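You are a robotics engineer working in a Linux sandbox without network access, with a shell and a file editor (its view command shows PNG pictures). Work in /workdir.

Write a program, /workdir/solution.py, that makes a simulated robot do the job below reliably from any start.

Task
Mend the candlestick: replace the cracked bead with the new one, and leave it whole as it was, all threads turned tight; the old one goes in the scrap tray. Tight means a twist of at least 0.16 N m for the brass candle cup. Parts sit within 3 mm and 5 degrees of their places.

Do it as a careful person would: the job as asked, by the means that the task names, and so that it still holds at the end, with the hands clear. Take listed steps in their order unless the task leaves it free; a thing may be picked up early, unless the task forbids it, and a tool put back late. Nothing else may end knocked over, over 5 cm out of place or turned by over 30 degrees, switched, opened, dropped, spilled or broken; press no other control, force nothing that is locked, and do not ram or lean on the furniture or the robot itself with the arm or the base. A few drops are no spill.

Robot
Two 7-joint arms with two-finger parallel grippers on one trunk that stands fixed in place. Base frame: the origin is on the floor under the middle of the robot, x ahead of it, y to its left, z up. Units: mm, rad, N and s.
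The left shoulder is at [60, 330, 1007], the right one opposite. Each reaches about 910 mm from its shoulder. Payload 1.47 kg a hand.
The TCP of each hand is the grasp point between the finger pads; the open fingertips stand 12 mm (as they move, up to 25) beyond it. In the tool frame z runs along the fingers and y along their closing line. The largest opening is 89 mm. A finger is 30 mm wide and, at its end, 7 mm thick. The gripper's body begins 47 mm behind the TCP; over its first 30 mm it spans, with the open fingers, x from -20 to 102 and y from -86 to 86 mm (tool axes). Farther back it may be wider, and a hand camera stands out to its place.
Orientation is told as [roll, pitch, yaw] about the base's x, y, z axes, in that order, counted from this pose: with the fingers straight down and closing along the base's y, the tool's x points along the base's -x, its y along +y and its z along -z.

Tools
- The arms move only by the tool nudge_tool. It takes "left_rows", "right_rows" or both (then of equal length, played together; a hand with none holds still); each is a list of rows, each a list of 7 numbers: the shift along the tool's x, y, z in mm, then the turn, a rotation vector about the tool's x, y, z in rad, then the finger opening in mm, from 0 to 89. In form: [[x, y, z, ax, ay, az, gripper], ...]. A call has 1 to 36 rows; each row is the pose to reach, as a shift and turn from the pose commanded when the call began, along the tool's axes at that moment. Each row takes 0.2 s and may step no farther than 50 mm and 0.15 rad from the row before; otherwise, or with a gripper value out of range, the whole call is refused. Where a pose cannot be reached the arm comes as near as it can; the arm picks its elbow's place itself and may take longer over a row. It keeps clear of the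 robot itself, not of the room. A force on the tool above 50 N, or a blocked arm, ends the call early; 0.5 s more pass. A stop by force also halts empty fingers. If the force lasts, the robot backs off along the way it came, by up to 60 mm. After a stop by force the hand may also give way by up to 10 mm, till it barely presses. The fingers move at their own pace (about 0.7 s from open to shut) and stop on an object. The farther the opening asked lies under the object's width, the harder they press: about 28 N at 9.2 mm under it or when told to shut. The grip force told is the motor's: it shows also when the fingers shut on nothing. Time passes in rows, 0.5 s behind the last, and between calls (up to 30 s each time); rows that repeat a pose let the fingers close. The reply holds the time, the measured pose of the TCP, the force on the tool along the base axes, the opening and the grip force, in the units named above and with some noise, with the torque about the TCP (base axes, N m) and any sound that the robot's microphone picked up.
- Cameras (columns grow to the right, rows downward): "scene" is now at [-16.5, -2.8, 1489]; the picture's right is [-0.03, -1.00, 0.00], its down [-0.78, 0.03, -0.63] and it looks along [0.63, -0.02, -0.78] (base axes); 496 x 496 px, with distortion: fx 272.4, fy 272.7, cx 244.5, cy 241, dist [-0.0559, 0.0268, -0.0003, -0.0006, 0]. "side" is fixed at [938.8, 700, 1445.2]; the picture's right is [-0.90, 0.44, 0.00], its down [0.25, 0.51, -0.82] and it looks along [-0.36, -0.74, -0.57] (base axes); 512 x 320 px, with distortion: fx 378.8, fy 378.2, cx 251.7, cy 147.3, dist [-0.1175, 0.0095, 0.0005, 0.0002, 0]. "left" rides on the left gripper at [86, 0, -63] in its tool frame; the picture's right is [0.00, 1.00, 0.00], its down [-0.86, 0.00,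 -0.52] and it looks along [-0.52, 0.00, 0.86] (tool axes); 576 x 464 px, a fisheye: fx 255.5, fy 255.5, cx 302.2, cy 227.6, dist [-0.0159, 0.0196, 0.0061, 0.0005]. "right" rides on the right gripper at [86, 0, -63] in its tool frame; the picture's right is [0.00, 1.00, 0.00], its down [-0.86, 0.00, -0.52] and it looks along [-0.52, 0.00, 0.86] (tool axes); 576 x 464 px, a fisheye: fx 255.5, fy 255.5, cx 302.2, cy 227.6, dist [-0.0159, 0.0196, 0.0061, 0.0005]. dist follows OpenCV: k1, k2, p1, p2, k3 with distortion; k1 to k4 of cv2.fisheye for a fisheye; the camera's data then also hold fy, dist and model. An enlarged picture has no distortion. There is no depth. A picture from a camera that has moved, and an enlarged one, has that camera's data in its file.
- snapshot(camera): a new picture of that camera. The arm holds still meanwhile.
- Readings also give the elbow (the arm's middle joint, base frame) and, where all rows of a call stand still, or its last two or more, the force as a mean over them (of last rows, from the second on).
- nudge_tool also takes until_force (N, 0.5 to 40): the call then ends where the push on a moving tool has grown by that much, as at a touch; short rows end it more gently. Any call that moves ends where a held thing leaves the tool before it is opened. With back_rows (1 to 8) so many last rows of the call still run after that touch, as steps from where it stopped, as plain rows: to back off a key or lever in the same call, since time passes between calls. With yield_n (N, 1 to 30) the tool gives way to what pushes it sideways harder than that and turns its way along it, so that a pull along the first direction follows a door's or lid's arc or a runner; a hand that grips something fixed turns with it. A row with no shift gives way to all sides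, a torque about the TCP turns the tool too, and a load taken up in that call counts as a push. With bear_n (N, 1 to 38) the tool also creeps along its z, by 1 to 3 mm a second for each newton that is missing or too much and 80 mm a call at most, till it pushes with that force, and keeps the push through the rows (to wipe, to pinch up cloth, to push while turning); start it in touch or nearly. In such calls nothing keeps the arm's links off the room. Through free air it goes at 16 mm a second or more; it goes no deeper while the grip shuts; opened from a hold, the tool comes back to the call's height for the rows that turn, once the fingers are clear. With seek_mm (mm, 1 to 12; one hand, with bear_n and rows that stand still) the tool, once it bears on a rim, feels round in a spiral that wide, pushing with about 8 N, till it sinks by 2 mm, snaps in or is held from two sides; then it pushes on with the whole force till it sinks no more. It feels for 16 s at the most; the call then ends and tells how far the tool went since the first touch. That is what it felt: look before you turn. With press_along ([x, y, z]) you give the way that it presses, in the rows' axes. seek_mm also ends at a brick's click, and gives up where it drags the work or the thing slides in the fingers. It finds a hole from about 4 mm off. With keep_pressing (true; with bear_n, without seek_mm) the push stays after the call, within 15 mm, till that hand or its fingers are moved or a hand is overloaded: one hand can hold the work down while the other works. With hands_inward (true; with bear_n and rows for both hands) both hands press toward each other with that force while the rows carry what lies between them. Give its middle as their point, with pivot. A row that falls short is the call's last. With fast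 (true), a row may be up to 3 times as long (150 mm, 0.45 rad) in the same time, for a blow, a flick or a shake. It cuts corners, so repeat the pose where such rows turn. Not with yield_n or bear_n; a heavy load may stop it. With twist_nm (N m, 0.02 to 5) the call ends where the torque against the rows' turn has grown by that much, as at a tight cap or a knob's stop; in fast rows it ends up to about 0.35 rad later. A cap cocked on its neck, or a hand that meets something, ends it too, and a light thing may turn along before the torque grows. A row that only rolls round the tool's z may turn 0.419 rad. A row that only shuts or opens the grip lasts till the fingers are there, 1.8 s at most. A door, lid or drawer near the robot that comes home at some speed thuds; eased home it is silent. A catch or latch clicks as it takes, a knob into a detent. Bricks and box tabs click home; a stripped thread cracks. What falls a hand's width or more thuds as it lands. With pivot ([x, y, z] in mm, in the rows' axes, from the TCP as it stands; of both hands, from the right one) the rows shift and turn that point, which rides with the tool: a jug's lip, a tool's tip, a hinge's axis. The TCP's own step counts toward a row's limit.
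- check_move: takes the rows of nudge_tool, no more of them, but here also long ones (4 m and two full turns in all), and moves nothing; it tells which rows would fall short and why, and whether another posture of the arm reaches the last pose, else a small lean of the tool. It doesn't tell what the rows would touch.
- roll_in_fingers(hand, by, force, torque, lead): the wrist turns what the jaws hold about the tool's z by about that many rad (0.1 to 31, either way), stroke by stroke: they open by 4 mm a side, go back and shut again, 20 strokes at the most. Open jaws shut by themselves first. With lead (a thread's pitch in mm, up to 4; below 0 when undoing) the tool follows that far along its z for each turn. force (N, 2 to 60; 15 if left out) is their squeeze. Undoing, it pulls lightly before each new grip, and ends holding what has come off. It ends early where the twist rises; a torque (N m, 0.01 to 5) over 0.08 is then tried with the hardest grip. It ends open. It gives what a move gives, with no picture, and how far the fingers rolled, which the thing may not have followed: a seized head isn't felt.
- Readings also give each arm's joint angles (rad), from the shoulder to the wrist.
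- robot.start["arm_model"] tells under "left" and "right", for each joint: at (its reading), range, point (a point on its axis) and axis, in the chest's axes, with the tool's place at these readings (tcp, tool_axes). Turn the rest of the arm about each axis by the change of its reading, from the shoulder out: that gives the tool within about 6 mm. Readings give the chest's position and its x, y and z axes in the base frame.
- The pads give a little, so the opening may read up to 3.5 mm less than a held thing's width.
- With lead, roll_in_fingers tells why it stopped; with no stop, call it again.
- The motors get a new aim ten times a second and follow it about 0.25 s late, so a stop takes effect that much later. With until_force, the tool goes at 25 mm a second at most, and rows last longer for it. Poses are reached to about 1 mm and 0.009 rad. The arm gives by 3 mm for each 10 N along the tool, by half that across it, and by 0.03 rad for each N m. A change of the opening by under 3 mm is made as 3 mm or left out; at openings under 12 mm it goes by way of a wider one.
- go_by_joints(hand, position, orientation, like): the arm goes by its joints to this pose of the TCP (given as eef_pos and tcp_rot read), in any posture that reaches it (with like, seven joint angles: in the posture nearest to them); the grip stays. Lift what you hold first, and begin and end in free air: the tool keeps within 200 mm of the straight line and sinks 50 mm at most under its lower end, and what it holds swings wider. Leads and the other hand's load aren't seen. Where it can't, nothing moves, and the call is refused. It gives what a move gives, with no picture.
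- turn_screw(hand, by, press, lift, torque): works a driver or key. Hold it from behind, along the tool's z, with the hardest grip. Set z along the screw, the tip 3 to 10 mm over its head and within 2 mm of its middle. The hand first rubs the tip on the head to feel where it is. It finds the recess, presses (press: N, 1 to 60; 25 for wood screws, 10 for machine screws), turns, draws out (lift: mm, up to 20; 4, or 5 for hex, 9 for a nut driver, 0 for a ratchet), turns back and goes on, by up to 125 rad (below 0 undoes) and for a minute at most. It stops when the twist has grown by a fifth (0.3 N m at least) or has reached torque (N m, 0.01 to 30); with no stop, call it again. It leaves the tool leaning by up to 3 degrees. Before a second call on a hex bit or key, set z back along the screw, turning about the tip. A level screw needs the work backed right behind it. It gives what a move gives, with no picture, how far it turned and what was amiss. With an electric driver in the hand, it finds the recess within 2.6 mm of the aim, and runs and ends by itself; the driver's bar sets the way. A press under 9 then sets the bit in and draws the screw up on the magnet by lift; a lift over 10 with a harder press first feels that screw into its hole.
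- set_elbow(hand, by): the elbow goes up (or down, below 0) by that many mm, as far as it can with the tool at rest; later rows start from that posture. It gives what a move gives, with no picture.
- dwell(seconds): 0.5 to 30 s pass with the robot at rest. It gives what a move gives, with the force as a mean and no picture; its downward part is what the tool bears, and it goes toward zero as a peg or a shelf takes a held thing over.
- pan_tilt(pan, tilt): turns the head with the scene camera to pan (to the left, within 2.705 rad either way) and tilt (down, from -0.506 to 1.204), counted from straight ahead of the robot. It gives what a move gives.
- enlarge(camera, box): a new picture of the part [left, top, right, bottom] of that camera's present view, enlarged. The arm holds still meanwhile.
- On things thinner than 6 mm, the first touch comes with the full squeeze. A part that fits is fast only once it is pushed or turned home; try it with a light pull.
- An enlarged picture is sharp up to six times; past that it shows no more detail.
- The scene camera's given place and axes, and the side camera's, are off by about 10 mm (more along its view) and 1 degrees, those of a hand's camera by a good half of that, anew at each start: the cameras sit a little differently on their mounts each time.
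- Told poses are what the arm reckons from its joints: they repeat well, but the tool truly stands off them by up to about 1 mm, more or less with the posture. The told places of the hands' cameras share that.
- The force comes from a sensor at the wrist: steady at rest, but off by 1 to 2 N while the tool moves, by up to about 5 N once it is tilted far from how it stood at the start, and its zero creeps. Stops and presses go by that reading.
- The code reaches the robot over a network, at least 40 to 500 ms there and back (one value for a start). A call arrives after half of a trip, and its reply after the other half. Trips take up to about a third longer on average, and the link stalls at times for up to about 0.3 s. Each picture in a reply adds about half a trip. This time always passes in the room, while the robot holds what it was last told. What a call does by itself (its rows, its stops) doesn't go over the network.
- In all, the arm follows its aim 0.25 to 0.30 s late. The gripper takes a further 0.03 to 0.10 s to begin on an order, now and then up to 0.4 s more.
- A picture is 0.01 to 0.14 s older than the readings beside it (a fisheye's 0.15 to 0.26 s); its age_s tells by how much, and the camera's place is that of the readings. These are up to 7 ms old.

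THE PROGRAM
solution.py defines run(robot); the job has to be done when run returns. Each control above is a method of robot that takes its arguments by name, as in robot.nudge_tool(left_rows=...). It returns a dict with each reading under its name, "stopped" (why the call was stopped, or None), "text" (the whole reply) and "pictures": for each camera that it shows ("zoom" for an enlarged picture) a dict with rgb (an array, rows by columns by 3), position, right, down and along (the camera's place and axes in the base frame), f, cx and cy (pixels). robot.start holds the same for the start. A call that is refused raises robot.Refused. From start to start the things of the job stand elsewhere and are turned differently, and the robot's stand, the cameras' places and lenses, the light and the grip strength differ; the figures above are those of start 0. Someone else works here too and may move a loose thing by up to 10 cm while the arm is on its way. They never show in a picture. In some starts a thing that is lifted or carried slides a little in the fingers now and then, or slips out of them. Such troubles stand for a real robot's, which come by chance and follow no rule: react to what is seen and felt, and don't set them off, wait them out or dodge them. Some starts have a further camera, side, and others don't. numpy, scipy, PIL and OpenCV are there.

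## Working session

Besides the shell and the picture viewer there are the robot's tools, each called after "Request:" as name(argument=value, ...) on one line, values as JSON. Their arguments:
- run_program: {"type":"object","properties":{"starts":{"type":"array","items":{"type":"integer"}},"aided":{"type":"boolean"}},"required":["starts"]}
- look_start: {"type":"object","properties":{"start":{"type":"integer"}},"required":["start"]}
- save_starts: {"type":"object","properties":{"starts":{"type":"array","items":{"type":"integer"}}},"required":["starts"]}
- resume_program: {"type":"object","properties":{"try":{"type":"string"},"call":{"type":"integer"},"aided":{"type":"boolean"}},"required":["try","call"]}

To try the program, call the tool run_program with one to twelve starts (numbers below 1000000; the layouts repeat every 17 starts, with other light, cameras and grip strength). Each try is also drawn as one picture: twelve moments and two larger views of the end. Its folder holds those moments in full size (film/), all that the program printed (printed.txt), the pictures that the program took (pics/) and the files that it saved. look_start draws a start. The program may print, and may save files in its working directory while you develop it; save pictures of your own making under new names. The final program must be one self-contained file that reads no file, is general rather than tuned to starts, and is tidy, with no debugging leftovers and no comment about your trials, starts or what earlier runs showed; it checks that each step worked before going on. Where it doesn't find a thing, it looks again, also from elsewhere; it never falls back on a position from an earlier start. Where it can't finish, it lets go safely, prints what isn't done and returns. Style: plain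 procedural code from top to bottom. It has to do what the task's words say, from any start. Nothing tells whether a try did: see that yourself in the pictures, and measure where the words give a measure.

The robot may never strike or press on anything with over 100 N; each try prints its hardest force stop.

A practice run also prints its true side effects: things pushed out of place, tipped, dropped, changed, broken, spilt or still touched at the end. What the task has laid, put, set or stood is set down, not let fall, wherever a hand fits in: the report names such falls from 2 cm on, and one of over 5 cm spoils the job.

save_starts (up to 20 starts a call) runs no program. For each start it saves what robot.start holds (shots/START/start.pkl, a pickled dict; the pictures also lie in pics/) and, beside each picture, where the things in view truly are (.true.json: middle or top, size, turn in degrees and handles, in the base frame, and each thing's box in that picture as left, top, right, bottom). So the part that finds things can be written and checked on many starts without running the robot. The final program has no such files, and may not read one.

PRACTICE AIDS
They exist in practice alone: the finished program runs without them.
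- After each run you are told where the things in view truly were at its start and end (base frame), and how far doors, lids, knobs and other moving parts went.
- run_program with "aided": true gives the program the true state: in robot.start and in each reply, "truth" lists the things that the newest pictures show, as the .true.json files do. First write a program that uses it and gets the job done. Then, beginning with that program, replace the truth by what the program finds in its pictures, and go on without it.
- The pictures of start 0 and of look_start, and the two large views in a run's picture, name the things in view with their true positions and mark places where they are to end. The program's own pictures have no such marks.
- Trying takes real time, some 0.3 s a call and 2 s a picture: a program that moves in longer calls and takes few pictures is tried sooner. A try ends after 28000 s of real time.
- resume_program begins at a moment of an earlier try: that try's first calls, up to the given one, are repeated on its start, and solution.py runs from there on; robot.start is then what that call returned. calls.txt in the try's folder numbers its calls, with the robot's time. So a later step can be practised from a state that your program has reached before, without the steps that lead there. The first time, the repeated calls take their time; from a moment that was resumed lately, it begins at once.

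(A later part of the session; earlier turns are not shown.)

View /workdir/v/a.png

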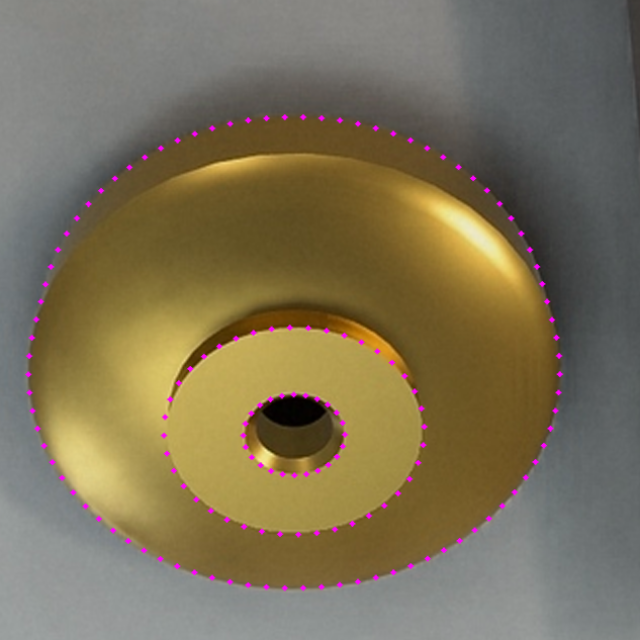

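```bash
cd /workdir; ls; wc -l src/*; cat build.sh; cat src/a_motion.py
```

```text
__pycache__
ba.pkl
ba.py
ba2.pkl
ba2.py
ba3.py
build.sh
drops.py
e1.py
e2.py
e3.py
e4.py
e5.py
e6.py
e7.py
e8.py
e9.py
ed.py
ev.py
fb.pkl
fb.py
fb2.py
final.py
final_a.py
lg.py
mk.py
o1.txt
o2.txt
p1.py
pics
rep.py
runs
sheet.py
shots
show.py
solution.py
src
src_old
start0
summ.py
t1.py
t10.py
t11.py
t12.py
t13.py
t14.py
t15.py
t2.py
t3.py
t4.py
t5.py
t6.py
t7.py
t8.py
t9.py
turns.sh
v
vlib.py
xlib.py
  347 src/a_motion.py
  155 src/b_fit.py
   81 src/c_colour.py
   49 src/collect.py
   52 src/collect2.py
  201 src/d_look.py
   78 src/dbg.py
  601 src/e_job.py
 1564 total
#!/bin/bash
cd /workdir
cat src/a_motion.py src/b_fit.py src/c_colour.py src/d_look.py src/e_job.py > final.py
if [ "$1" == final ]; then cp final.py solution.py; else (cat final.py; echo "EXTRA='$EXTRA'.split()"; cat src/dbg.py; [ -n "$1" ] && cat $1) > solution.py; fi
python3 -m py_compile solution.py && (python3 -m pyflakes final.py 2>/dev/null; wc -l final.py)
"""Replace the cracked bead of a beaded candlestick. Units: mm, rad, N."""
from functools import partial

import cv2
import numpy as np
from scipy import ndimage
from scipy.spatial.transform import Rotation

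# ---------------------------------------------------------------- the robot and the things

HANDS = ("left", "right")
SHOULDER = {"left": np.array([60.0, 330.0, 1007.0]), "right": np.array([60.0, -330.0, 1007.0])}
REACH = 636.0
UP = np.array([0.0, 0.0, 1.0])
OPEN, SHUT = 60.0, 0.0
LENS_PLACE = np.array([86.0, 0.0, -63.0])
LENS_AXES = np.array([[0.0, -0.8555, -0.5178], [1.0, 0.0, 0.0], [0.0, -0.5178, 0.8555]])
FINGER_EDGES = np.array([[[14.6, 2.5, 20.05], [14.6, 7, 20.05]], [[14.6, 7.8, 20], [14.6, 7.8, 2]],
                         [[6.3, 11.5, 11], [6.3, 14.5, 11]], [[6.3, 14.94, 11], [6.3, 14.94, -6]],
                         [[12, 0.29, 20.1], [-12, 0.29, 20.1]], [[-15.15, 0.29, 17], [-15.15, 0.29, -15]]])
FINGER_BALLS = [[-8, 3.5, 14, 9], [8, 3.5, 14, 9], [0, 7, -5, 16], [0, 20, -45, 24]]
BODY_BALLS = [[86, 0, -63, 22], [60, 0, -110, 22], [0, 0, -85, 42], [0, 0, -130, 48], [0, 0, -180, 48], [0, 0, -247, 50]]
USUAL_TABLE_HEIGHT = 740.0
OVERHEAD = 300.0
LEANS = (-0.5, 1.1)  # how far the hand can lean at the table, with its camera under it and over it
ROD_HEIGHT = 171.0
PITCH = 1.0
TWIST = 0.235


def bead_shape(radius, height):
    """A shape lists turned bodies, each with its (radius, height) profile and its kind; solids hide those before them."""
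    def profile(heights):
        return [(radius * np.sqrt(1 - (h / (0.95 * radius)) ** 2), h) for h in heights]
    body = profile(np.linspace(-height / 2, height / 2, 9))
    return [(body, "solid"), (profile([-0.26 * height]), "band"), (profile([0.26 * height]), "band")]


def raised(shape, rise):
    return [([(r, h + rise) for r, h in profile], kind) for profile, kind in shape]


FOOT_SHAPE = [([(45.9, 2.6), (45.9, 6.1)], "solid")]
LOWER_BEADS = raised(bead_shape(22.8, 34)[:1], 43) + raised(bead_shape(20.8, 31)[:1], 84.3)
PAN_SHAPE = [([(26.05, -0.5), (26.05, 7.5)], "solid"), ([(24.85, 7.5)], "rim"), ([(3.65, -1.5)], "rim"),
             ([(11.3, -7.5)], "sole"), ([(4.4, -7.5)], "sole")]
CUP_SHAPE = [([(8.4, -19), (13.9, -8.8), (13.9, 15)], "solid"), ([(15.2, 19)], "solid"), ([(10.87, 19)], "rim")]

# seat: height of the middle over the table when on the rod; hold: the TCP over the middle; width: as the jaws read it
PARTS = {
    "cracked bead": dict(shape=bead_shape(18.8, 29), radius=19, height=29, seat=114.3, hold=14, width=36.3),
    "new bead": dict(shape=bead_shape(18.8, 29), radius=19, height=29, seat=114.3, hold=14, width=36.3),
    "red bead": dict(shape=bead_shape(16.25, 26), radius=16.3, height=26, seat=142.2, hold=15, width=31.5),
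    "drip pan": dict(shape=PAN_SHAPE, radius=26, height=15, seat=162.5, hold=17.5, width=50.4),
    "candle cup": dict(shape=CUP_SHAPE, radius=14.5, height=38, seat=180, hold=19, width=27.8),
}

HUES = {"brass": (43, 13), "orange": (23, 11), "red": (355, 16), "blue": (225, 25), "green": (155, 30)}
# patches of colour: (colour, height over the table, a radius within it, a radius around it, whether it lies flat)
BLOBS = {
    "candlestick": [("brass", 4, 42, 58, True), ("blue", 38, 15, 32, False), ("green", 84, 14, 29, False)],
    "scrap tray": [("red", 4, 42, 82, True), ("red", 26, 42, 82, True)],
    "cracked bead": [("orange", 18, 14, 25, False)],
    "new bead": [("orange", 18, 14, 25, False)],
    "red bead": [("red", 13, 12, 22, False)],
    "drip pan": [("brass", 11, 21, 36, True)],
    "candle cup": [("brass", 19, 11, 29, False)],
}

now = {}      # the newest readings
world = {}    # the table's height, the hands' roles and the map of the bare table
places = {}   # for each thing on the table, the point under its middle on which it rests
lies = {}     # for each part on the table, its axes
stack = []    # the parts on the rod over the green bead
held = {}     # the part in a hand: name, hand, the grip's width and lean, and its middle and axes in the tool's frame
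cameras = {}  # each camera's last whole picture, its colour gains and its mounting


class Trouble(Exception):
    """A step has not worked."""


class Lost(Trouble):
    """A part has left the fingers, or is not where it was put."""


# ---------------------------------------------------------------- poses and moves

def turn(vector):
    return Rotation.from_rotvec(vector).as_matrix()


def swing(start, end):
    """The shortest rotation vector that takes one direction to another."""
    normal = np.cross(start, end)
    return normal / (np.linalg.norm(normal) + 1e-12) * np.arctan2(np.linalg.norm(normal), start @ end)


def level(angle):
    return np.array([np.cos(angle), np.sin(angle), 0.0])


def bearing(vector):
    return np.arctan2(vector[1], vector[0])


def wrap(angle):
    return (angle + np.pi) % (2 * np.pi) - np.pi


def apart(a, b):
    return np.linalg.norm((a - b)[..., :2], axis=-1)


def make_pose(position, heading, lean=0.0, toward=0.0):
    """Position, heading of the camera's side, and the lean of the fingers toward a bearing."""
    return np.array([*position, heading, lean * np.sin(toward), -lean * np.cos(toward)], float)


def axes_of(pose):
    return turn([pose[4], pose[5], 0]) @ turn(pose[3] * UP) @ np.diag([1.0, -1.0, -1.0])


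def shifted(pose, shift):
    return pose + np.array([*shift, 0, 0, 0])


def drawn_back(pose, distance):
    return shifted(pose, -distance * axes_of(pose)[:, 2])


def note(reply):
    now.update({key: value for key, value in reply.items() if key.startswith(HANDS)})
    return reply


def tool(hand):
    axes = Rotation.from_euler("xyz", now[hand + "_tcp_rot"]).as_matrix() @ np.diag([-1.0, 1.0, -1.0])
    return np.array(now[hand + "_eef_pos"], float), axes


def outward(hand, position):
    return bearing(np.asarray(position)[:2] - SHOULDER[hand][:2])


def nearer_hand(position):
    return min(HANDS, key=lambda hand: apart(position, SHOULDER[hand]))


def pose_now(hand):
    """The hand's pose, with the heading counted on the same side as its wrist joint stands."""
    position, axes = tool(hand)
    pose = np.r_[position, 0, swing(-UP, axes[:, 2])[:2]]
    heading = bearing(turn([pose[4], pose[5], 0]).T @ axes[:, 0])
    near = outward(hand, position) + now[hand + "_joint angles"][6] * (1 if hand == "left" else -1)
    pose[3] = near + wrap(heading - near)
    return pose


def wrist_of(hand, pose):
    z = axes_of(pose)[:, 2]
    back = pose[:3] - 247 * z
    side = SHOULDER[hand] - back
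    side -= z * (side @ z)
    return back + 76 * side / np.linalg.norm(side)


def spare_reach(hand, pose):
    return REACH - np.linalg.norm(wrist_of(hand, pose) - SHOULDER[hand])


def within_reach(hand, pose):
    while spare_reach(hand, pose) < 0 and apart(pose[:3], SHOULDER[hand]) > 300:
        pose = shifted(pose, -4 * level(outward(hand, pose)))
    return pose


def stack_height():
    return PARTS[stack[-1]]["seat"] + PARTS[stack[-1]]["height"] / 2 if stack else 100.0


def sizes_of(name):
    """The radii and heights of upright cylinders that cover a thing."""
    if name == "candlestick":
        return [(46, 12), (26, stack_height()), (4, ROD_HEIGHT)]
    return [(68, 28)] if name == "scrap tray" else [(PARTS[name]["radius"], PARTS[name]["height"])]


def columns(but=()):
    """The cylinders of the things on the table: rows of x, y, z of the foot, radius and height."""
    rows = [[*places[name], *size] for name in places if name not in but for size in sizes_of(name)]
    return np.array(rows).reshape(-1, 5)


def half_height(name, up):
    """How high a part's middle is over what it rests on, when its axis points that way."""
    outermost = max(r * np.hypot(*up[:2]) - h * up[2] for profile, _ in PARTS[name]["shape"] for r, h in profile)
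    return max(outermost - 0.5, PARTS[name]["height"] / 2 * abs(up[2]))


def clearance(hand, pose, width, but=()):
    """The least gap between the things on the table and the arm with its hand and load."""
    balls = [[x, side * (width / 2 + y), z, radius] for side in (-1, 1) for x, y, z, radius in FINGER_BALLS] + BODY_BALLS
    if held.get("hand") == hand:
        balls.append([*held["middle"], PARTS[held["name"]]["radius"] + 4])
    balls = np.array(balls, float)
    points = np.vstack([pose[:3] + balls[:, :3] @ axes_of(pose).T, np.linspace(SHOULDER[hand], wrist_of(hand, pose), 14)])
    things = columns(but)[:, None]
    aside = np.maximum(apart(points, things[..., :3]) - things[..., 3], 0)
    above = np.maximum(points[:, 2] - things[..., 2] - things[..., 4], 0)
    return np.min(np.hypot(aside, above) - np.r_[balls[:, 3], np.full(14, 55.0)], initial=1000)


def steps_along(poses, step):
    path = []
    for a, b in zip(poses, poses[1:]):
        count = max(np.linalg.norm((b - a)[:3]) / step, (abs(b[3] - a[3]) + np.linalg.norm((b - a)[4:])) / 0.13, 1)
        path += list(np.linspace(a, b, int(np.ceil(count)) + 1)[1:])
    return path


def check_load(hand):
    if held.get("hand") == hand and now[hand + "_width"] < held["width"] - 8:
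        name = held["name"]
        held.clear()
        places[name] = np.r_[tool(hand)[0][:2], world["table"]]
        raise Lost(f"the {name} has slipped out of the fingers")


def nudge(robot, hand, rows, **options):
    reply = note(robot.nudge_tool(**{hand + "_rows": np.array(rows, float).tolist()}, **options))
    check_load(hand)
    return reply["stopped"]


def row_to(hand, pose, width):
    position, axes = tool(hand)
    return np.r_[axes.T @ (pose[:3] - position), Rotation.from_matrix(axes.T @ axes_of(pose)).as_rotvec(), width]


def can_reach(robot, hand, poses):
    poses = [pose_now(hand), *poses]
    rows = [row_to(hand, pose, OPEN).tolist() for a, b in zip(poses, poses[1:]) for pose in np.linspace(a, b, 5)[1:]]
    return f"{hand} hand would fall short" not in robot.check_move(**{hand + "_rows": rows})


def move(robot, hand, poses, width, step=30.0, rest=0, **options):
    """Goes in straight lines through the poses. Tells why it has ended early, if it has."""
    path = steps_along([pose_now(hand), *poses], step)
    path += path[-1:] * rest
    while path:
        rows = []
        while path and len(rows) < 36:
            row = row_to(hand, path[0], width)
            gap = row - (rows[-1] if rows else 0)
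            if np.linalg.norm(gap[:3]) > 48 or np.linalg.norm(gap[3:6]) > 0.145 or np.linalg.norm(row[3:6]) > 2.4:
                break
            rows.append(row)
            path.pop(0)
        if not rows:
            raise Trouble(f"the {hand} arm does not follow its path")
        stopped = nudge(robot, hand, rows, **options)
        if stopped:
            return stopped
    return None


def at_height(hand, pose, z):
    return within_reach(hand, shifted(pose, (z - pose[2]) * UP))


def overhead(hand, pose):
    return at_height(hand, pose, max(pose[2], world["table"] + OVERHEAD))


def routes(hand, start, goal):
    """Ways to a pose, from the lowest up; a part is carried low for as much of the way as can be."""
    low, high = sorted((start, goal), key=lambda pose: pose[2])
    for distance in (90, 130):
        if held.get("hand") == hand and apart(low, high) > distance:
            way = high + (low - high) * distance / apart(low, high)
            yield [at_height(hand, way, start[2]), at_height(hand, way, goal[2]), goal]
    yield [goal]
    for rise in (0, 130, 260, OVERHEAD, 340):
        z = max(high[2], world["table"] + rise)
        yield [at_height(hand, start, z), at_height(hand, goal, z), goal]


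def travel(robot, hand, goal, width=OPEN):
    """Goes through free air to a pose, by the lowest route that keeps the whole arm off the things."""
    start = pose_now(hand)
    loaded = held.get("hand") == hand
    span = now[hand + "_width"] if loaded else width
    wanted = min(25, clearance(hand, start, span) - 2, clearance(hand, goal, span) - 2)
    route = max(routes(hand, start, goal),
                key=lambda route: min(wanted, *(clearance(hand, pose, span) for pose in steps_along([start, *route], 15))))
    stopped = move(robot, hand, route, SHUT if loaded else width, step=12 if loaded else 30, rest=3)
    if stopped or np.linalg.norm(tool(hand)[0] - goal[:3]) > 8:
        raise Trouble(f"the {hand} hand has not reached {goal[:3].round()}")


def settle(robot, hand, goal, width, tolerance):
    """Brings the hand exactly to a pose, by small hops where it has missed it."""
    move(robot, hand, [goal], width, step=8, rest=1)
    for _ in range(4):
        if apart(tool(hand)[0], goal[:3]) > tolerance:
            move(robot, hand, [shifted(goal, 2 * UP), goal], width, rest=1)


def set_width(robot, hand, width):
    nudge(robot, hand, [[0, 0, 0, 0, 0, 0, width]])
    return now[hand + "_width"]


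def rest_pose(hand):
    side = 1 if hand == "left" else -1
    return make_pose([330, 450 * side, 1130], 0.4 * side)


def unfold(robot, hand):
    """Takes the hand by its joints to its resting place at the robot's side, with the elbow up."""
    pose = rest_pose(hand)
    note(robot.go_by_joints(hand=hand, position=pose[:3].tolist(), orientation=[0.0, 0.0, float(wrap(pose[3] + np.pi))],
                            like=[-0.4, -0.55, 0.0, 2.1, 0.0, 1.6, 0.0]))


def is_resting(hand):
    return np.linalg.norm(tool(hand)[0] - rest_pose(hand)[:3]) < 20


def rest(robot, *hands):
    for hand in hands:
        if not is_resting(hand):
            travel(robot, hand, overhead(hand, pose_now(hand)))
            travel(robot, hand, rest_pose(hand))


def other(hand):
    return HANDS[hand == "left"]


def reach_out(robot, hand, goal, width=OPEN):
    """Takes a hand to a pose once the other is out of the way; from its rest it comes in over everything."""
    rest(robot, other(hand))
    if is_resting(hand):
        travel(robot, hand, overhead(hand, goal), width)
    travel(robot, hand, goal, width)
```

```bash
cd /workdir; cat src/b_fit.py src/c_colour.py
```

```text
# ---------------------------------------------------------------- fitting outlines to pictures

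def project(view, points):
    x, y, z = np.moveaxis((np.asarray(points, float) - view["position"]) @ view["axes"], -1, 0)
    radius = np.hypot(x, y) + 1e-9
    if view.get("model") == "fisheye":
        angle = np.arctan2(radius, z)
        scale = angle * np.polyval([*view["dist"][3::-1], 1], angle ** 2) / radius
    else:
        scale = 1 / np.maximum(z, 1e-3)
        if "dist" in view:
            scale = scale * np.polyval([view["dist"][1], view["dist"][0], 1], np.minimum(radius * scale, 1.5) ** 2)
    return np.stack([view["cx"] + view["f"] * x * scale, view["cy"] + view["f"] * y * scale], -1)


def sample(image, pixels):
    """The image's values at these pixel places; zero outside it."""
    flat = np.clip(pixels.reshape(-1, 2), -9, 9999).astype(np.float32)
    flat = np.vstack([flat, np.zeros((-len(flat) % 1024, 2), np.float32)]).reshape(-1, 1024, 2)
    values = cv2.remap(image, flat, None, cv2.INTER_LINEAR).reshape(-1, *image.shape[2:])
    return values[:pixels.size // 2].reshape(*pixels.shape[:-1], *image.shape[2:])


def inside(view, pixels, margin=3):
    return np.all((pixels > margin) & (pixels < np.array(view["rgb"].shape[1::-1]) - margin), -1)


def circles(profile, count=72):
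    angles = np.arange(count) * 2 * np.pi / count
    return np.concatenate([np.c_[r * np.cos(angles), r * np.sin(angles), np.full(count, h)] for r, h in profile])


def around(place, radius, height):
    return place + circles([(radius, 0), (radius, height)], 12)


def unit(vectors):
    return vectors / (np.linalg.norm(vectors, axis=-1, keepdims=True) + 1e-9)


def normals_of(tangents):
    return unit(tangents[:, ::-1] * [1, -1])


def turned_outline(shape, view, origin, axes):
    """The visible outline of a shape: points, their normals in the picture, and which of them lie on white bands."""
    points, normals, bands, covers = [], [], [], []
    for profile, kind in shape[::-1]:
        cloud = origin + circles(profile) @ axes.T
        pixels = project(view, cloud).astype(np.float32)
        order = np.arange(len(cloud)) if kind == "band" else cv2.convexHull(pixels, returnPoints=False).ravel()
        loop = np.r_[order, order[0]]
        length = np.r_[0, np.cumsum(np.linalg.norm(np.diff(pixels[loop], axis=0), axis=1))]
        stations = np.linspace(0, length[-1], int(np.clip(length[-1] / 9, 24, 90)), endpoint=False)
        ring = np.stack([np.interp(stations, length, cloud[loop, k]) for k in range(3)], 1)
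        seen = project(view, ring)
        shown = inside(view, seen) & (kind != "cover")
        if kind in ("rim", "sole"):
            shown &= unit(view["position"] - ring.mean(0)) @ axes[:, 2] * (1 if kind == "rim" else -1) > 0.2
        if kind == "band":
            shown &= np.sum(unit(ring - origin) * unit(view["position"] - ring), 1) > 0.3
        for cover in covers:
            shown &= np.array([cv2.pointPolygonTest(cover, tuple(map(float, pixel)), True) < -3 for pixel in seen])
        points.append(ring[shown])
        normals.append(normals_of(np.roll(seen, -1, 0) - np.roll(seen, 1, 0))[shown])
        bands.append(np.full(shown.sum(), kind == "band"))
        if kind in ("solid", "cover"):
            covers.append(pixels[order])
    return np.concatenate(points), np.concatenate(normals), np.concatenate(bands)


def straight_outline(segments, view, origin, axes):
    ends = origin + segments @ axes.T
    shares = [np.linspace(0.1, 0.9, int(4 + np.linalg.norm(b - a) / 2))[:, None] for a, b in ends]
    points = np.concatenate([a + share * (b - a) for share, (a, b) in zip(shares, ends)])
    normals = np.repeat(normals_of(np.diff(project(view, ends), axis=1)[:, 0]), [len(share) for share in shares], 0)
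    shown = inside(view, project(view, points))
    return points[shown], normals[shown], np.zeros(shown.sum(), bool)


def edge_strength(view, blur, pixels, normals, bands, scale):
    """The colour step across the normals, less that along the outline; on bands, how much whiter the line is."""
    blur = max(blur, 0.8)
    image = cv2.GaussianBlur(np.sqrt(view["rgb"].astype(np.float32) / 255), (0, 0), blur)
    across, down = (sample(cv2.Sobel(image, -1, *order), pixels) * (blur * 2.5 / 8) for order in ((1, 0), (0, 1)))
    square = np.linalg.norm(across * normals[..., :1] + down * normals[..., 1:], axis=-1)
    askew = np.linalg.norm(across * normals[..., 1:] - down * normals[..., :1], axis=-1)
    white = cv2.GaussianBlur(image[..., 2], (0, 0), 0.3 * scale)
    before, line, after = (sample(white, pixels + k * (2 * blur + scale) * normals) for k in (-1, 0, 1))
    return np.maximum(np.where(bands, 2 * line - before - after - abs(before - after) / 2, square - askew), 0)


def pixels_per_mm(view, point):
    return view["f"] / ((point - view["position"]) @ view["axes"][:, 2])


def search_edges(views, outline, origin, axes, shifts, step):
    """The shift of the body, out of those given, that lays its outline best on the pictures' edges."""
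    score = np.zeros(len(shifts))
    for view in views:
        points, normals, bands = (column[::1 + len(column) // 160] for column in outline(view, origin, axes))
        if len(points):
            scale = pixels_per_mm(view, origin)
            strength = edge_strength(view, 0.5 * step * scale, project(view, points + shifts[:, None]), normals, bands, scale)
            score += np.mean(strength / (strength + 0.08), 1)
    return origin + shifts[np.argmax(score)]


def nearest_edges(view, points, normals, bands, span, scale):
    """How far along its normal, in mm, the best edge lies from each outline point, and its strength."""
    span = max(span, 2.5 / scale)
    offsets = np.linspace(-span, span, 25)
    pixels = project(view, points)[:, None] + scale * offsets[:, None] * normals[:, None]
    strength = edge_strength(view, scale * span / 8, pixels, normals[:, None], bands[:, None], scale)
    peaks = strength[:, 1:-1] * (strength[:, 1:-1] >= np.maximum(strength[:, :-2], strength[:, 2:]))
    best = 1 + np.argmax(peaks / (peaks + 0.1) * np.exp(-(offsets[1:-1] / span) ** 2), 1)
    before, peak, after = (strength[np.arange(len(best)), best + k] for k in (-1, 0, 1))
    fine = np.clip(0.5 * (after - before) / np.maximum(2 * peak - before - after, 1e-6), -1, 1)
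    return offsets[best] + fine * (offsets[1] - offsets[0]), peak * (peak >= np.maximum(before, after))


def fit_edges(views, outline, origin, axes, spread, spans=(3, 3, 2, 2, 1.3, 1.3, 0.9, 0.9)):
    """Moves a body until its outline lies on the edges. Spread: how free its three shifts and three turns are.

    Returns its origin, its axes and the share of the outline that has met an edge.
    """
    moved = np.zeros(6)
    stiffness = np.diag(1 / np.maximum(spread, 1e-6) ** 2)
    for span in spans:
        matrix, vector, met = stiffness.copy(), -stiffness @ moved, []
        for view in views:
            points, normals, bands = outline(view, origin, axes)
            scale = pixels_per_mm(view, origin)
            if len(points) < 10 or scale < 0:
                return origin, axes, 0.0
            offset, strength = nearest_edges(view, points, normals, bands, span, scale)
            motions = [*np.eye(3), *(np.cross(axis, points - origin) for axis in np.eye(3))]
            pixels = project(view, points)
            effect = np.stack([np.sum((project(view, points + 1e-3 * motion) - pixels) * normals, 1)
                               for motion in motions], 1) / (1e-3 * scale)
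            weight = strength / (strength + 0.05) / (1 + (offset / (0.3 * span)) ** 2) ** 2 / 0.5 ** 2
            matrix += effect.T @ (effect * weight[:, None])
            vector += effect.T @ (offset * weight)
            met.append(np.mean((np.abs(offset) < max(0.8, 1 / scale)) & (strength > 0.025)))
        change = np.linalg.solve(matrix, vector)
        moved += change
        origin, axes = origin + change[:3], turn(change[3:]) @ axes
    return origin, axes, min(met)


def grid(spans, step):
    ticks = [np.arange(-round(span / step), round(span / step) + 1) * step for span in spans]
    return np.stack(np.meshgrid(*ticks, indexing="ij"), -1).reshape(-1, len(spans))


# ---------------------------------------------------------------- finding things by their colours

def white_balance(rgb):
    """Channel gains that make the bright, pale parts of a picture grey."""
    pixels = rgb.reshape(-1, 3).astype(np.float32) + 1
    gain = np.ones(3, np.float32)
    for limit in (0.35, 0.2, 0.12):
        low, high = (pixels * gain).min(1), (pixels * gain).max(1)
        pale = (1 - low / high < limit) & (low > np.percentile(low, 60)) & (pixels.max(1) < 250)
        if pale.sum() > 100:
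            gain = pixels[pale].mean() / pixels[pale].mean(0)
    return gain


def colours_of(view):
    return cv2.split(cv2.cvtColor(view["rgb"] * (cameras[view["camera"]]["gain"] / 255), cv2.COLOR_RGB2HSV))


def tint(view, colour):
    hue, saturation, value = colours_of(view)
    middle, span = HUES[colour]
    match = np.exp(-(((hue - middle + 180) % 360 - 180) / span) ** 4)
    return (match * np.clip((saturation - 0.25) / 0.2, 0, 1) * (value > 0.08)).astype(np.float32)


def tint_of(view, name, colour):
    """Where the picture has that colour, leaving out known things that could be taken for the named part."""
    mask = tint(view, colour)
    for known, place in places.items():
        if name in PARTS and known != name and (known == "candlestick" or BLOBS[known][0][0] == colour):
            for radius, height in sizes_of(known):
                hull = cv2.convexHull(np.clip(project(view, around(place, radius + 3, height)), -9999, 9999).astype(np.int32))
                cv2.fillConvexPoly(mask, hull, 0)
    return mask


def blob_scores(view, name, cells):
    """For each place, how well the picture shows a thing there: its colours within it and none around it."""
    scores = []
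    for colour, height, inner, outer, flat in BLOBS[name]:
        mask = tint_of(view, name, colour)
        centres = cells + height * UP
        sight = centres - view["position"]
        ahead = sight @ view["axes"][:, 2] > 20
        normal = np.tile(UP, (len(cells), 1)) if flat else unit(sight)
        first = unit(np.cross(normal, view["axes"][:, 0]))
        plane = np.stack([first, np.cross(normal, first)], 1)
        within, around = (sample(mask, project(view, centres[:, None] + circles(rings, 12)[:, :2] @ plane)).mean(1)
                          for rings in ([(inner, 0), (inner / 2, 0)], [(outer, 0)]))
        scores.append(ahead * (within - around))
    return np.mean(scores, 0)


def best_places(view, name, cells, count):
    """Up to so many likely places of a thing, well apart, the best first."""
    scores = blob_scores(view, name, cells)
    found = []
    while len(found) < count and scores.max() > (0.3 if name == "candlestick" else 0.4):
        near = apart(cells, cells[np.argmax(scores)]) < 50
        found.append(cells[near & (scores >= scores.max() - 0.04)].mean(0))
        scores = np.where(near, -1, scores)
    return found


def pale(view):
    """Where the picture is colourless and smooth, as the bare table is."""
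    _, saturation, value = (cv2.GaussianBlur(channel, (0, 0), 1) for channel in colours_of(view))
    return ((saturation < 0.2) & (np.hypot(*np.gradient(np.log(value + 0.02))) < 0.025)).astype(np.float32)


def map_table(view):
    """Notes for cells round the candlestick how much bare table there is about each."""
    cells = places["candlestick"] + grid((400, 400, 0), 5)
    marks = ndimage.label(sample(pale(view), project(view, cells)).reshape(161, 161) < 0.9, np.ones((3, 3)))[0]
    areas = ndimage.label((marks == 0) | (np.bincount(marks.ravel())[marks] < 8))[0]
    close = areas.ravel()[apart(cells, places["candlestick"]) < 75]
    shares = np.bincount(close[close > 0], minlength=1)
    table = np.pad(np.isin(areas, np.flatnonzero(shares > 0.15 * shares.sum())), 1)
    world.update(cells=cells, room=5 * ndimage.distance_transform_edt(table)[1:-1, 1:-1].ravel())
```

```bash
cd /workdir; cat src/d_look.py
```

```text
# ---------------------------------------------------------------- looking

def mounted(view):
    """A hand camera's view with the place and axes that its mounting gives."""
    position, axes = view["tool"]
    place, facing = cameras[view["camera"]]["mount"]
    return dict(view, position=position + axes @ place, axes=axes @ facing)


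def view_of(camera, picture):
    if camera in HANDS:
        return mounted(dict(picture, camera=camera, tool=tool(camera)))
    return dict(picture, camera=camera, position=picture["position"] + cameras[camera]["shift"],
                axes=np.c_[picture["right"], picture["down"], picture["along"]])


def shoot(robot, camera, points=None):
    """A new picture: whole, or enlarged round the points."""
    if points is None:
        cameras[camera]["whole"] = note(robot.snapshot(camera=camera))["pictures"][camera]
        return view_of(camera, cameras[camera]["whole"])
    whole = view_of(camera, cameras[camera]["whole"])
    pixels = project(whole, points)
    size = np.array(whole["rgb"].shape[1::-1])
    half = np.clip(np.ptp(pixels, axis=0).max() / 2, 48, 170)
    middle = np.clip((pixels.min(0) + pixels.max(0)) / 2, half, size - half)
    box = np.r_[middle - half, middle + half].astype(int).tolist()
    return view_of(camera, note(robot.enlarge(camera=camera, box=box))["pictures"]["zoom"])


def stick_shape(exact=False):
    """The candlestick as it now is. Exact: what has play on the rod only hides the rest."""
    shape = list(LOWER_BEADS)
    for name in stack:
        shape += raised(PARTS[name]["shape"], PARTS[name]["seat"]) if name != "candle cup" else []
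    if exact:
        shape = [(profile, "cover") for profile, kind in shape if kind == "solid"]
    if "candle cup" in stack:
        return FOOT_SHAPE + shape + raised(CUP_SHAPE, PARTS["candle cup"]["seat"])
    rod = [(3, min(stack_height(), ROD_HEIGHT - 9)), (3, ROD_HEIGHT - 0.7)]
    return FOOT_SHAPE + shape + [(rod, "solid"), ([(2.3, ROD_HEIGHT)], "rim")]


def stick_points():
    return np.vstack([around(places["candlestick"], 58, 0), around(places["candlestick"] + 160 * UP, 34, 45)])


def hand_outline(view, origin, axes):
    """What a hand camera's picture shows, in the tool's frame: the fingers, or else the candlestick."""
    if "opening" in view:
        edges = FINGER_EDGES + [0, view["opening"] / 2, 0]
        return straight_outline(np.concatenate([edges, edges * [1, -1, 1]]), view, origin, axes)
    position, frame = view["tool"]
    return turned_outline(stick_shape(True), view, origin + axes @ frame.T @ (places["candlestick"] - position), axes @ frame.T)


def fit_mount(hand, views, span, least):
    """Finds how the camera sits on the hand, searching that far for it. Tells whether the pictures agree."""
    place, facing = cameras[hand]["mount"]
    views = [dict(view, position=place, axes=facing) for view in views]
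    origin = search_edges(views, hand_outline, np.zeros(3), np.eye(3), grid((span, span, 2.5 * span), 1.5) @ facing.T, 1.5)
    origin, axes, met = fit_edges(views, hand_outline, origin, np.eye(3), [9, 9, 9, 0.008, 0.008, 0.008],
                                  (2, 2, 1.5, 1.5, 1, 1, 0.7, 0.7))
    if met > least:
        cameras[hand]["mount"] = axes.T @ (place - origin), axes.T @ facing
    return met > least


def calibrate(robot, hand):
    """Places an empty hand's camera by the look of its own fingers, unless that has been done."""
    if "fingers" not in cameras[hand]:
        opening = set_width(robot, hand, OPEN)
        position, axes = tool(hand)
        view = dict(shoot(robot, hand, position + grid((1, 1, 0), 1) * [22, 56, 0] @ axes.T), opening=opening)
        if fit_mount(hand, [view], 12, 0.85):
            cameras[hand]["fingers"] = view
    return "fingers" in cameras[hand]


def spot(view, name, near, span):
    """Where near a place the picture shows a thing's colours best; None where it does not show them."""
    cells = np.r_[near[:2], world["table"]] + grid((span, span, 0), max(2, span / 35))
    return next(iter(best_places(view, name, cells, 1)), None)


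def overview(robot, pan):
    """The head's enlarged picture of the table at that bearing."""
    robot.pan_tilt(pan=pan, tilt=0.87)
    shoot(robot, "scene")
    return shoot(robot, "scene", around(600 * level(pan) + world["table"] * UP, 360, 0))


def table_cells():
    cells = grid((450, 700, 0), 6) + [600, 0, world["table"]]
    return cells[np.minimum(*(apart(cells, SHOULDER[hand]) for hand in HANDS)) < 920]


def guesses(robot, name):
    """Places to look for a thing: where it was, then what the head and the side camera suggest."""
    if name in places:
        yield places[name]
    for pan in (0.0, 0.5, -0.5, None):
        if pan is not None or "side" in cameras:
            rest(robot, *HANDS)
            yield from best_places(shoot(robot, "side") if pan is None else overview(robot, pan), name, table_cells(), 2)


def locate(robot, name):
    """Finds a thing from above. A place counts once two looks from different sides agree on it."""
    for guess in guesses(robot, name):
        hand = held.get("hand", nearer_hand(guess))
        for offset in (1.6, -1.6, 0):
            heading = outward(hand, guess) + offset
            ahead = 50 * level(heading) * (name == "candlestick")
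            reach_out(robot, hand, at_height(hand, make_pose(guess + ahead, heading), world["table"] + OVERHEAD))
            if not calibrate(robot, hand):
                continue
            place = spot(shoot(robot, hand, around(guess, 190, 60)), name, guess, 140)
            if place is not None and apart(place, guess) < 20:
                places[name] = place
                return
            guess = guess if place is None else place
    raise Trouble(f"the {name} is not to be found")


def fit_stick(views, span, rise, least):
    """Fits the candlestick near its known place; rise is how free its height is. Tells whether it is there."""
    outline = partial(turned_outline, stick_shape())
    origin = search_edges(views, outline, places["candlestick"], np.eye(3), grid((span, span, rise), 1.5), 1.5)
    origin, axes, whole = fit_edges(views, outline, origin, np.eye(3), [5, 5, rise, 0.003, 0.003, 0], (3, 2, 1.5, 1))
    outline = partial(turned_outline, stick_shape(True))
    origin, axes, exact = fit_edges(views, outline, origin, axes, [2, 2, rise, 0.003, 0.003, 0], (1.5, 1, 1, 0.8))
    if min(whole, exact) > least:
        places["candlestick"] = origin + ROD_HEIGHT * (axes[:, 2] - UP)
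    return min(whole, exact) > least


def fit_part(view, name, middle, axes, shifts, spread):
    """Fits a part near a place. Returns its middle, its axes and the share of its outline that has met an edge."""
    outline = partial(turned_outline, PARTS[name]["shape"])
    middle = search_edges([view], outline, middle, axes, shifts, 1.5)
    middle, axes, _ = fit_edges([view], outline, middle, axes, spread, (3, 3, 2, 2, 1.3, 1.3))
    sight = unit(middle - view["position"]) * np.sign(spread[:3])
    middle = search_edges([view], outline, middle, axes, grid((12,), 0.5) * sight, 0.4)
    fits = {depth: fit_edges([view], outline, middle + depth * sight, axes, spread, (0.8, 0.7, 0.6, 0.6)) for depth in (0, -9, 9)}
    return fits[max(fits, key=lambda depth: fits[depth][2] - 0.01 * abs(depth))]


def attitudes(name):
    """The ways in which a part can come to rest, upright first."""
    tilts = {"candle cup": (0, np.pi / 2, np.pi), "drip pan": (0, np.pi, 0.3, np.pi - 0.3)}.get(name, np.linspace(0, np.pi / 2, 6))
    return [turn(tilt * level(angle)) for tilt in tilts
            for angle in np.linspace(0, 2 * np.pi, max(1, int(20 * np.sin(tilt))), endpoint=False)]


def see_part(robot, hand, name):
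    """Measures where and how a part lies on the table below the hand. Tells whether it is there."""
    view = shoot(robot, hand, around(places[name], PARTS[name]["radius"] + 25, PARTS[name]["height"]))
    place = spot(view, name, places[name], 24)
    if place is None:
        return False
    fits = []
    for axes in [lies.get(name, np.eye(3)), *attitudes(name)]:
        middle = place + half_height(name, axes[:, 2]) * UP
        fits.append(fit_part(view, name, middle, axes, grid((9, 9, 6), 1.5), [5, 5, 4, 0.1, 0.1, 0.2]))
        if fits[-1][2] > 0.9:
            break
    middle, axes, met = max(fits, key=lambda fit: fit[2])
    if met > 0.6:
        place, sight = middle - half_height(name, axes[:, 2]) * UP, middle - view["position"]
        places[name], lies[name] = place + sight * min(0, (world["table"] - 1 - place[2]) / sight[2]), axes
    return met > 0.6


def height_on_rod(view, name):
    """How far over its seat the picture shows a part as the topmost on the rod; None where it does not."""
    seat = places["candlestick"] + PARTS[name]["seat"] * UP
    middle, _, met = fit_part(view, name, seat, np.eye(3), grid((1.5, 1.5, 4.5), 1.5), [1, 1, 3, 0.02, 0.02, 0])
    return middle[2] - seat[2] if met > 0.6 and apart(middle, seat) < 4 and -5 < middle[2] - seat[2] < 8 else None


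def hold_in_view(hand):
    position, axes = tool(hand)
    return position + axes @ held["middle"], axes @ held["axes"]


def load_points(hand):
    part = PARTS[held["name"]]
    return around(hold_in_view(hand)[0] - (part["height"] / 2 + 4) * UP, part["radius"] + 8, part["height"] + 8)


def examine_load(view):
    """Measures how the part sits in the fingers, which keep it midway between them. Tells whether it could."""
    place, facing = cameras[held["hand"]]["mount"]
    middle, axes, met = fit_part(dict(view, position=place, axes=facing), held["name"], held["middle"], held["axes"],
                                 grid((6, 0, 6), 1.5), [3, 0, 3, 0.05, 0.05, 0])
    if met > 0.68:
        held.update(middle=middle, axes=axes)
    return met > 0.68
```

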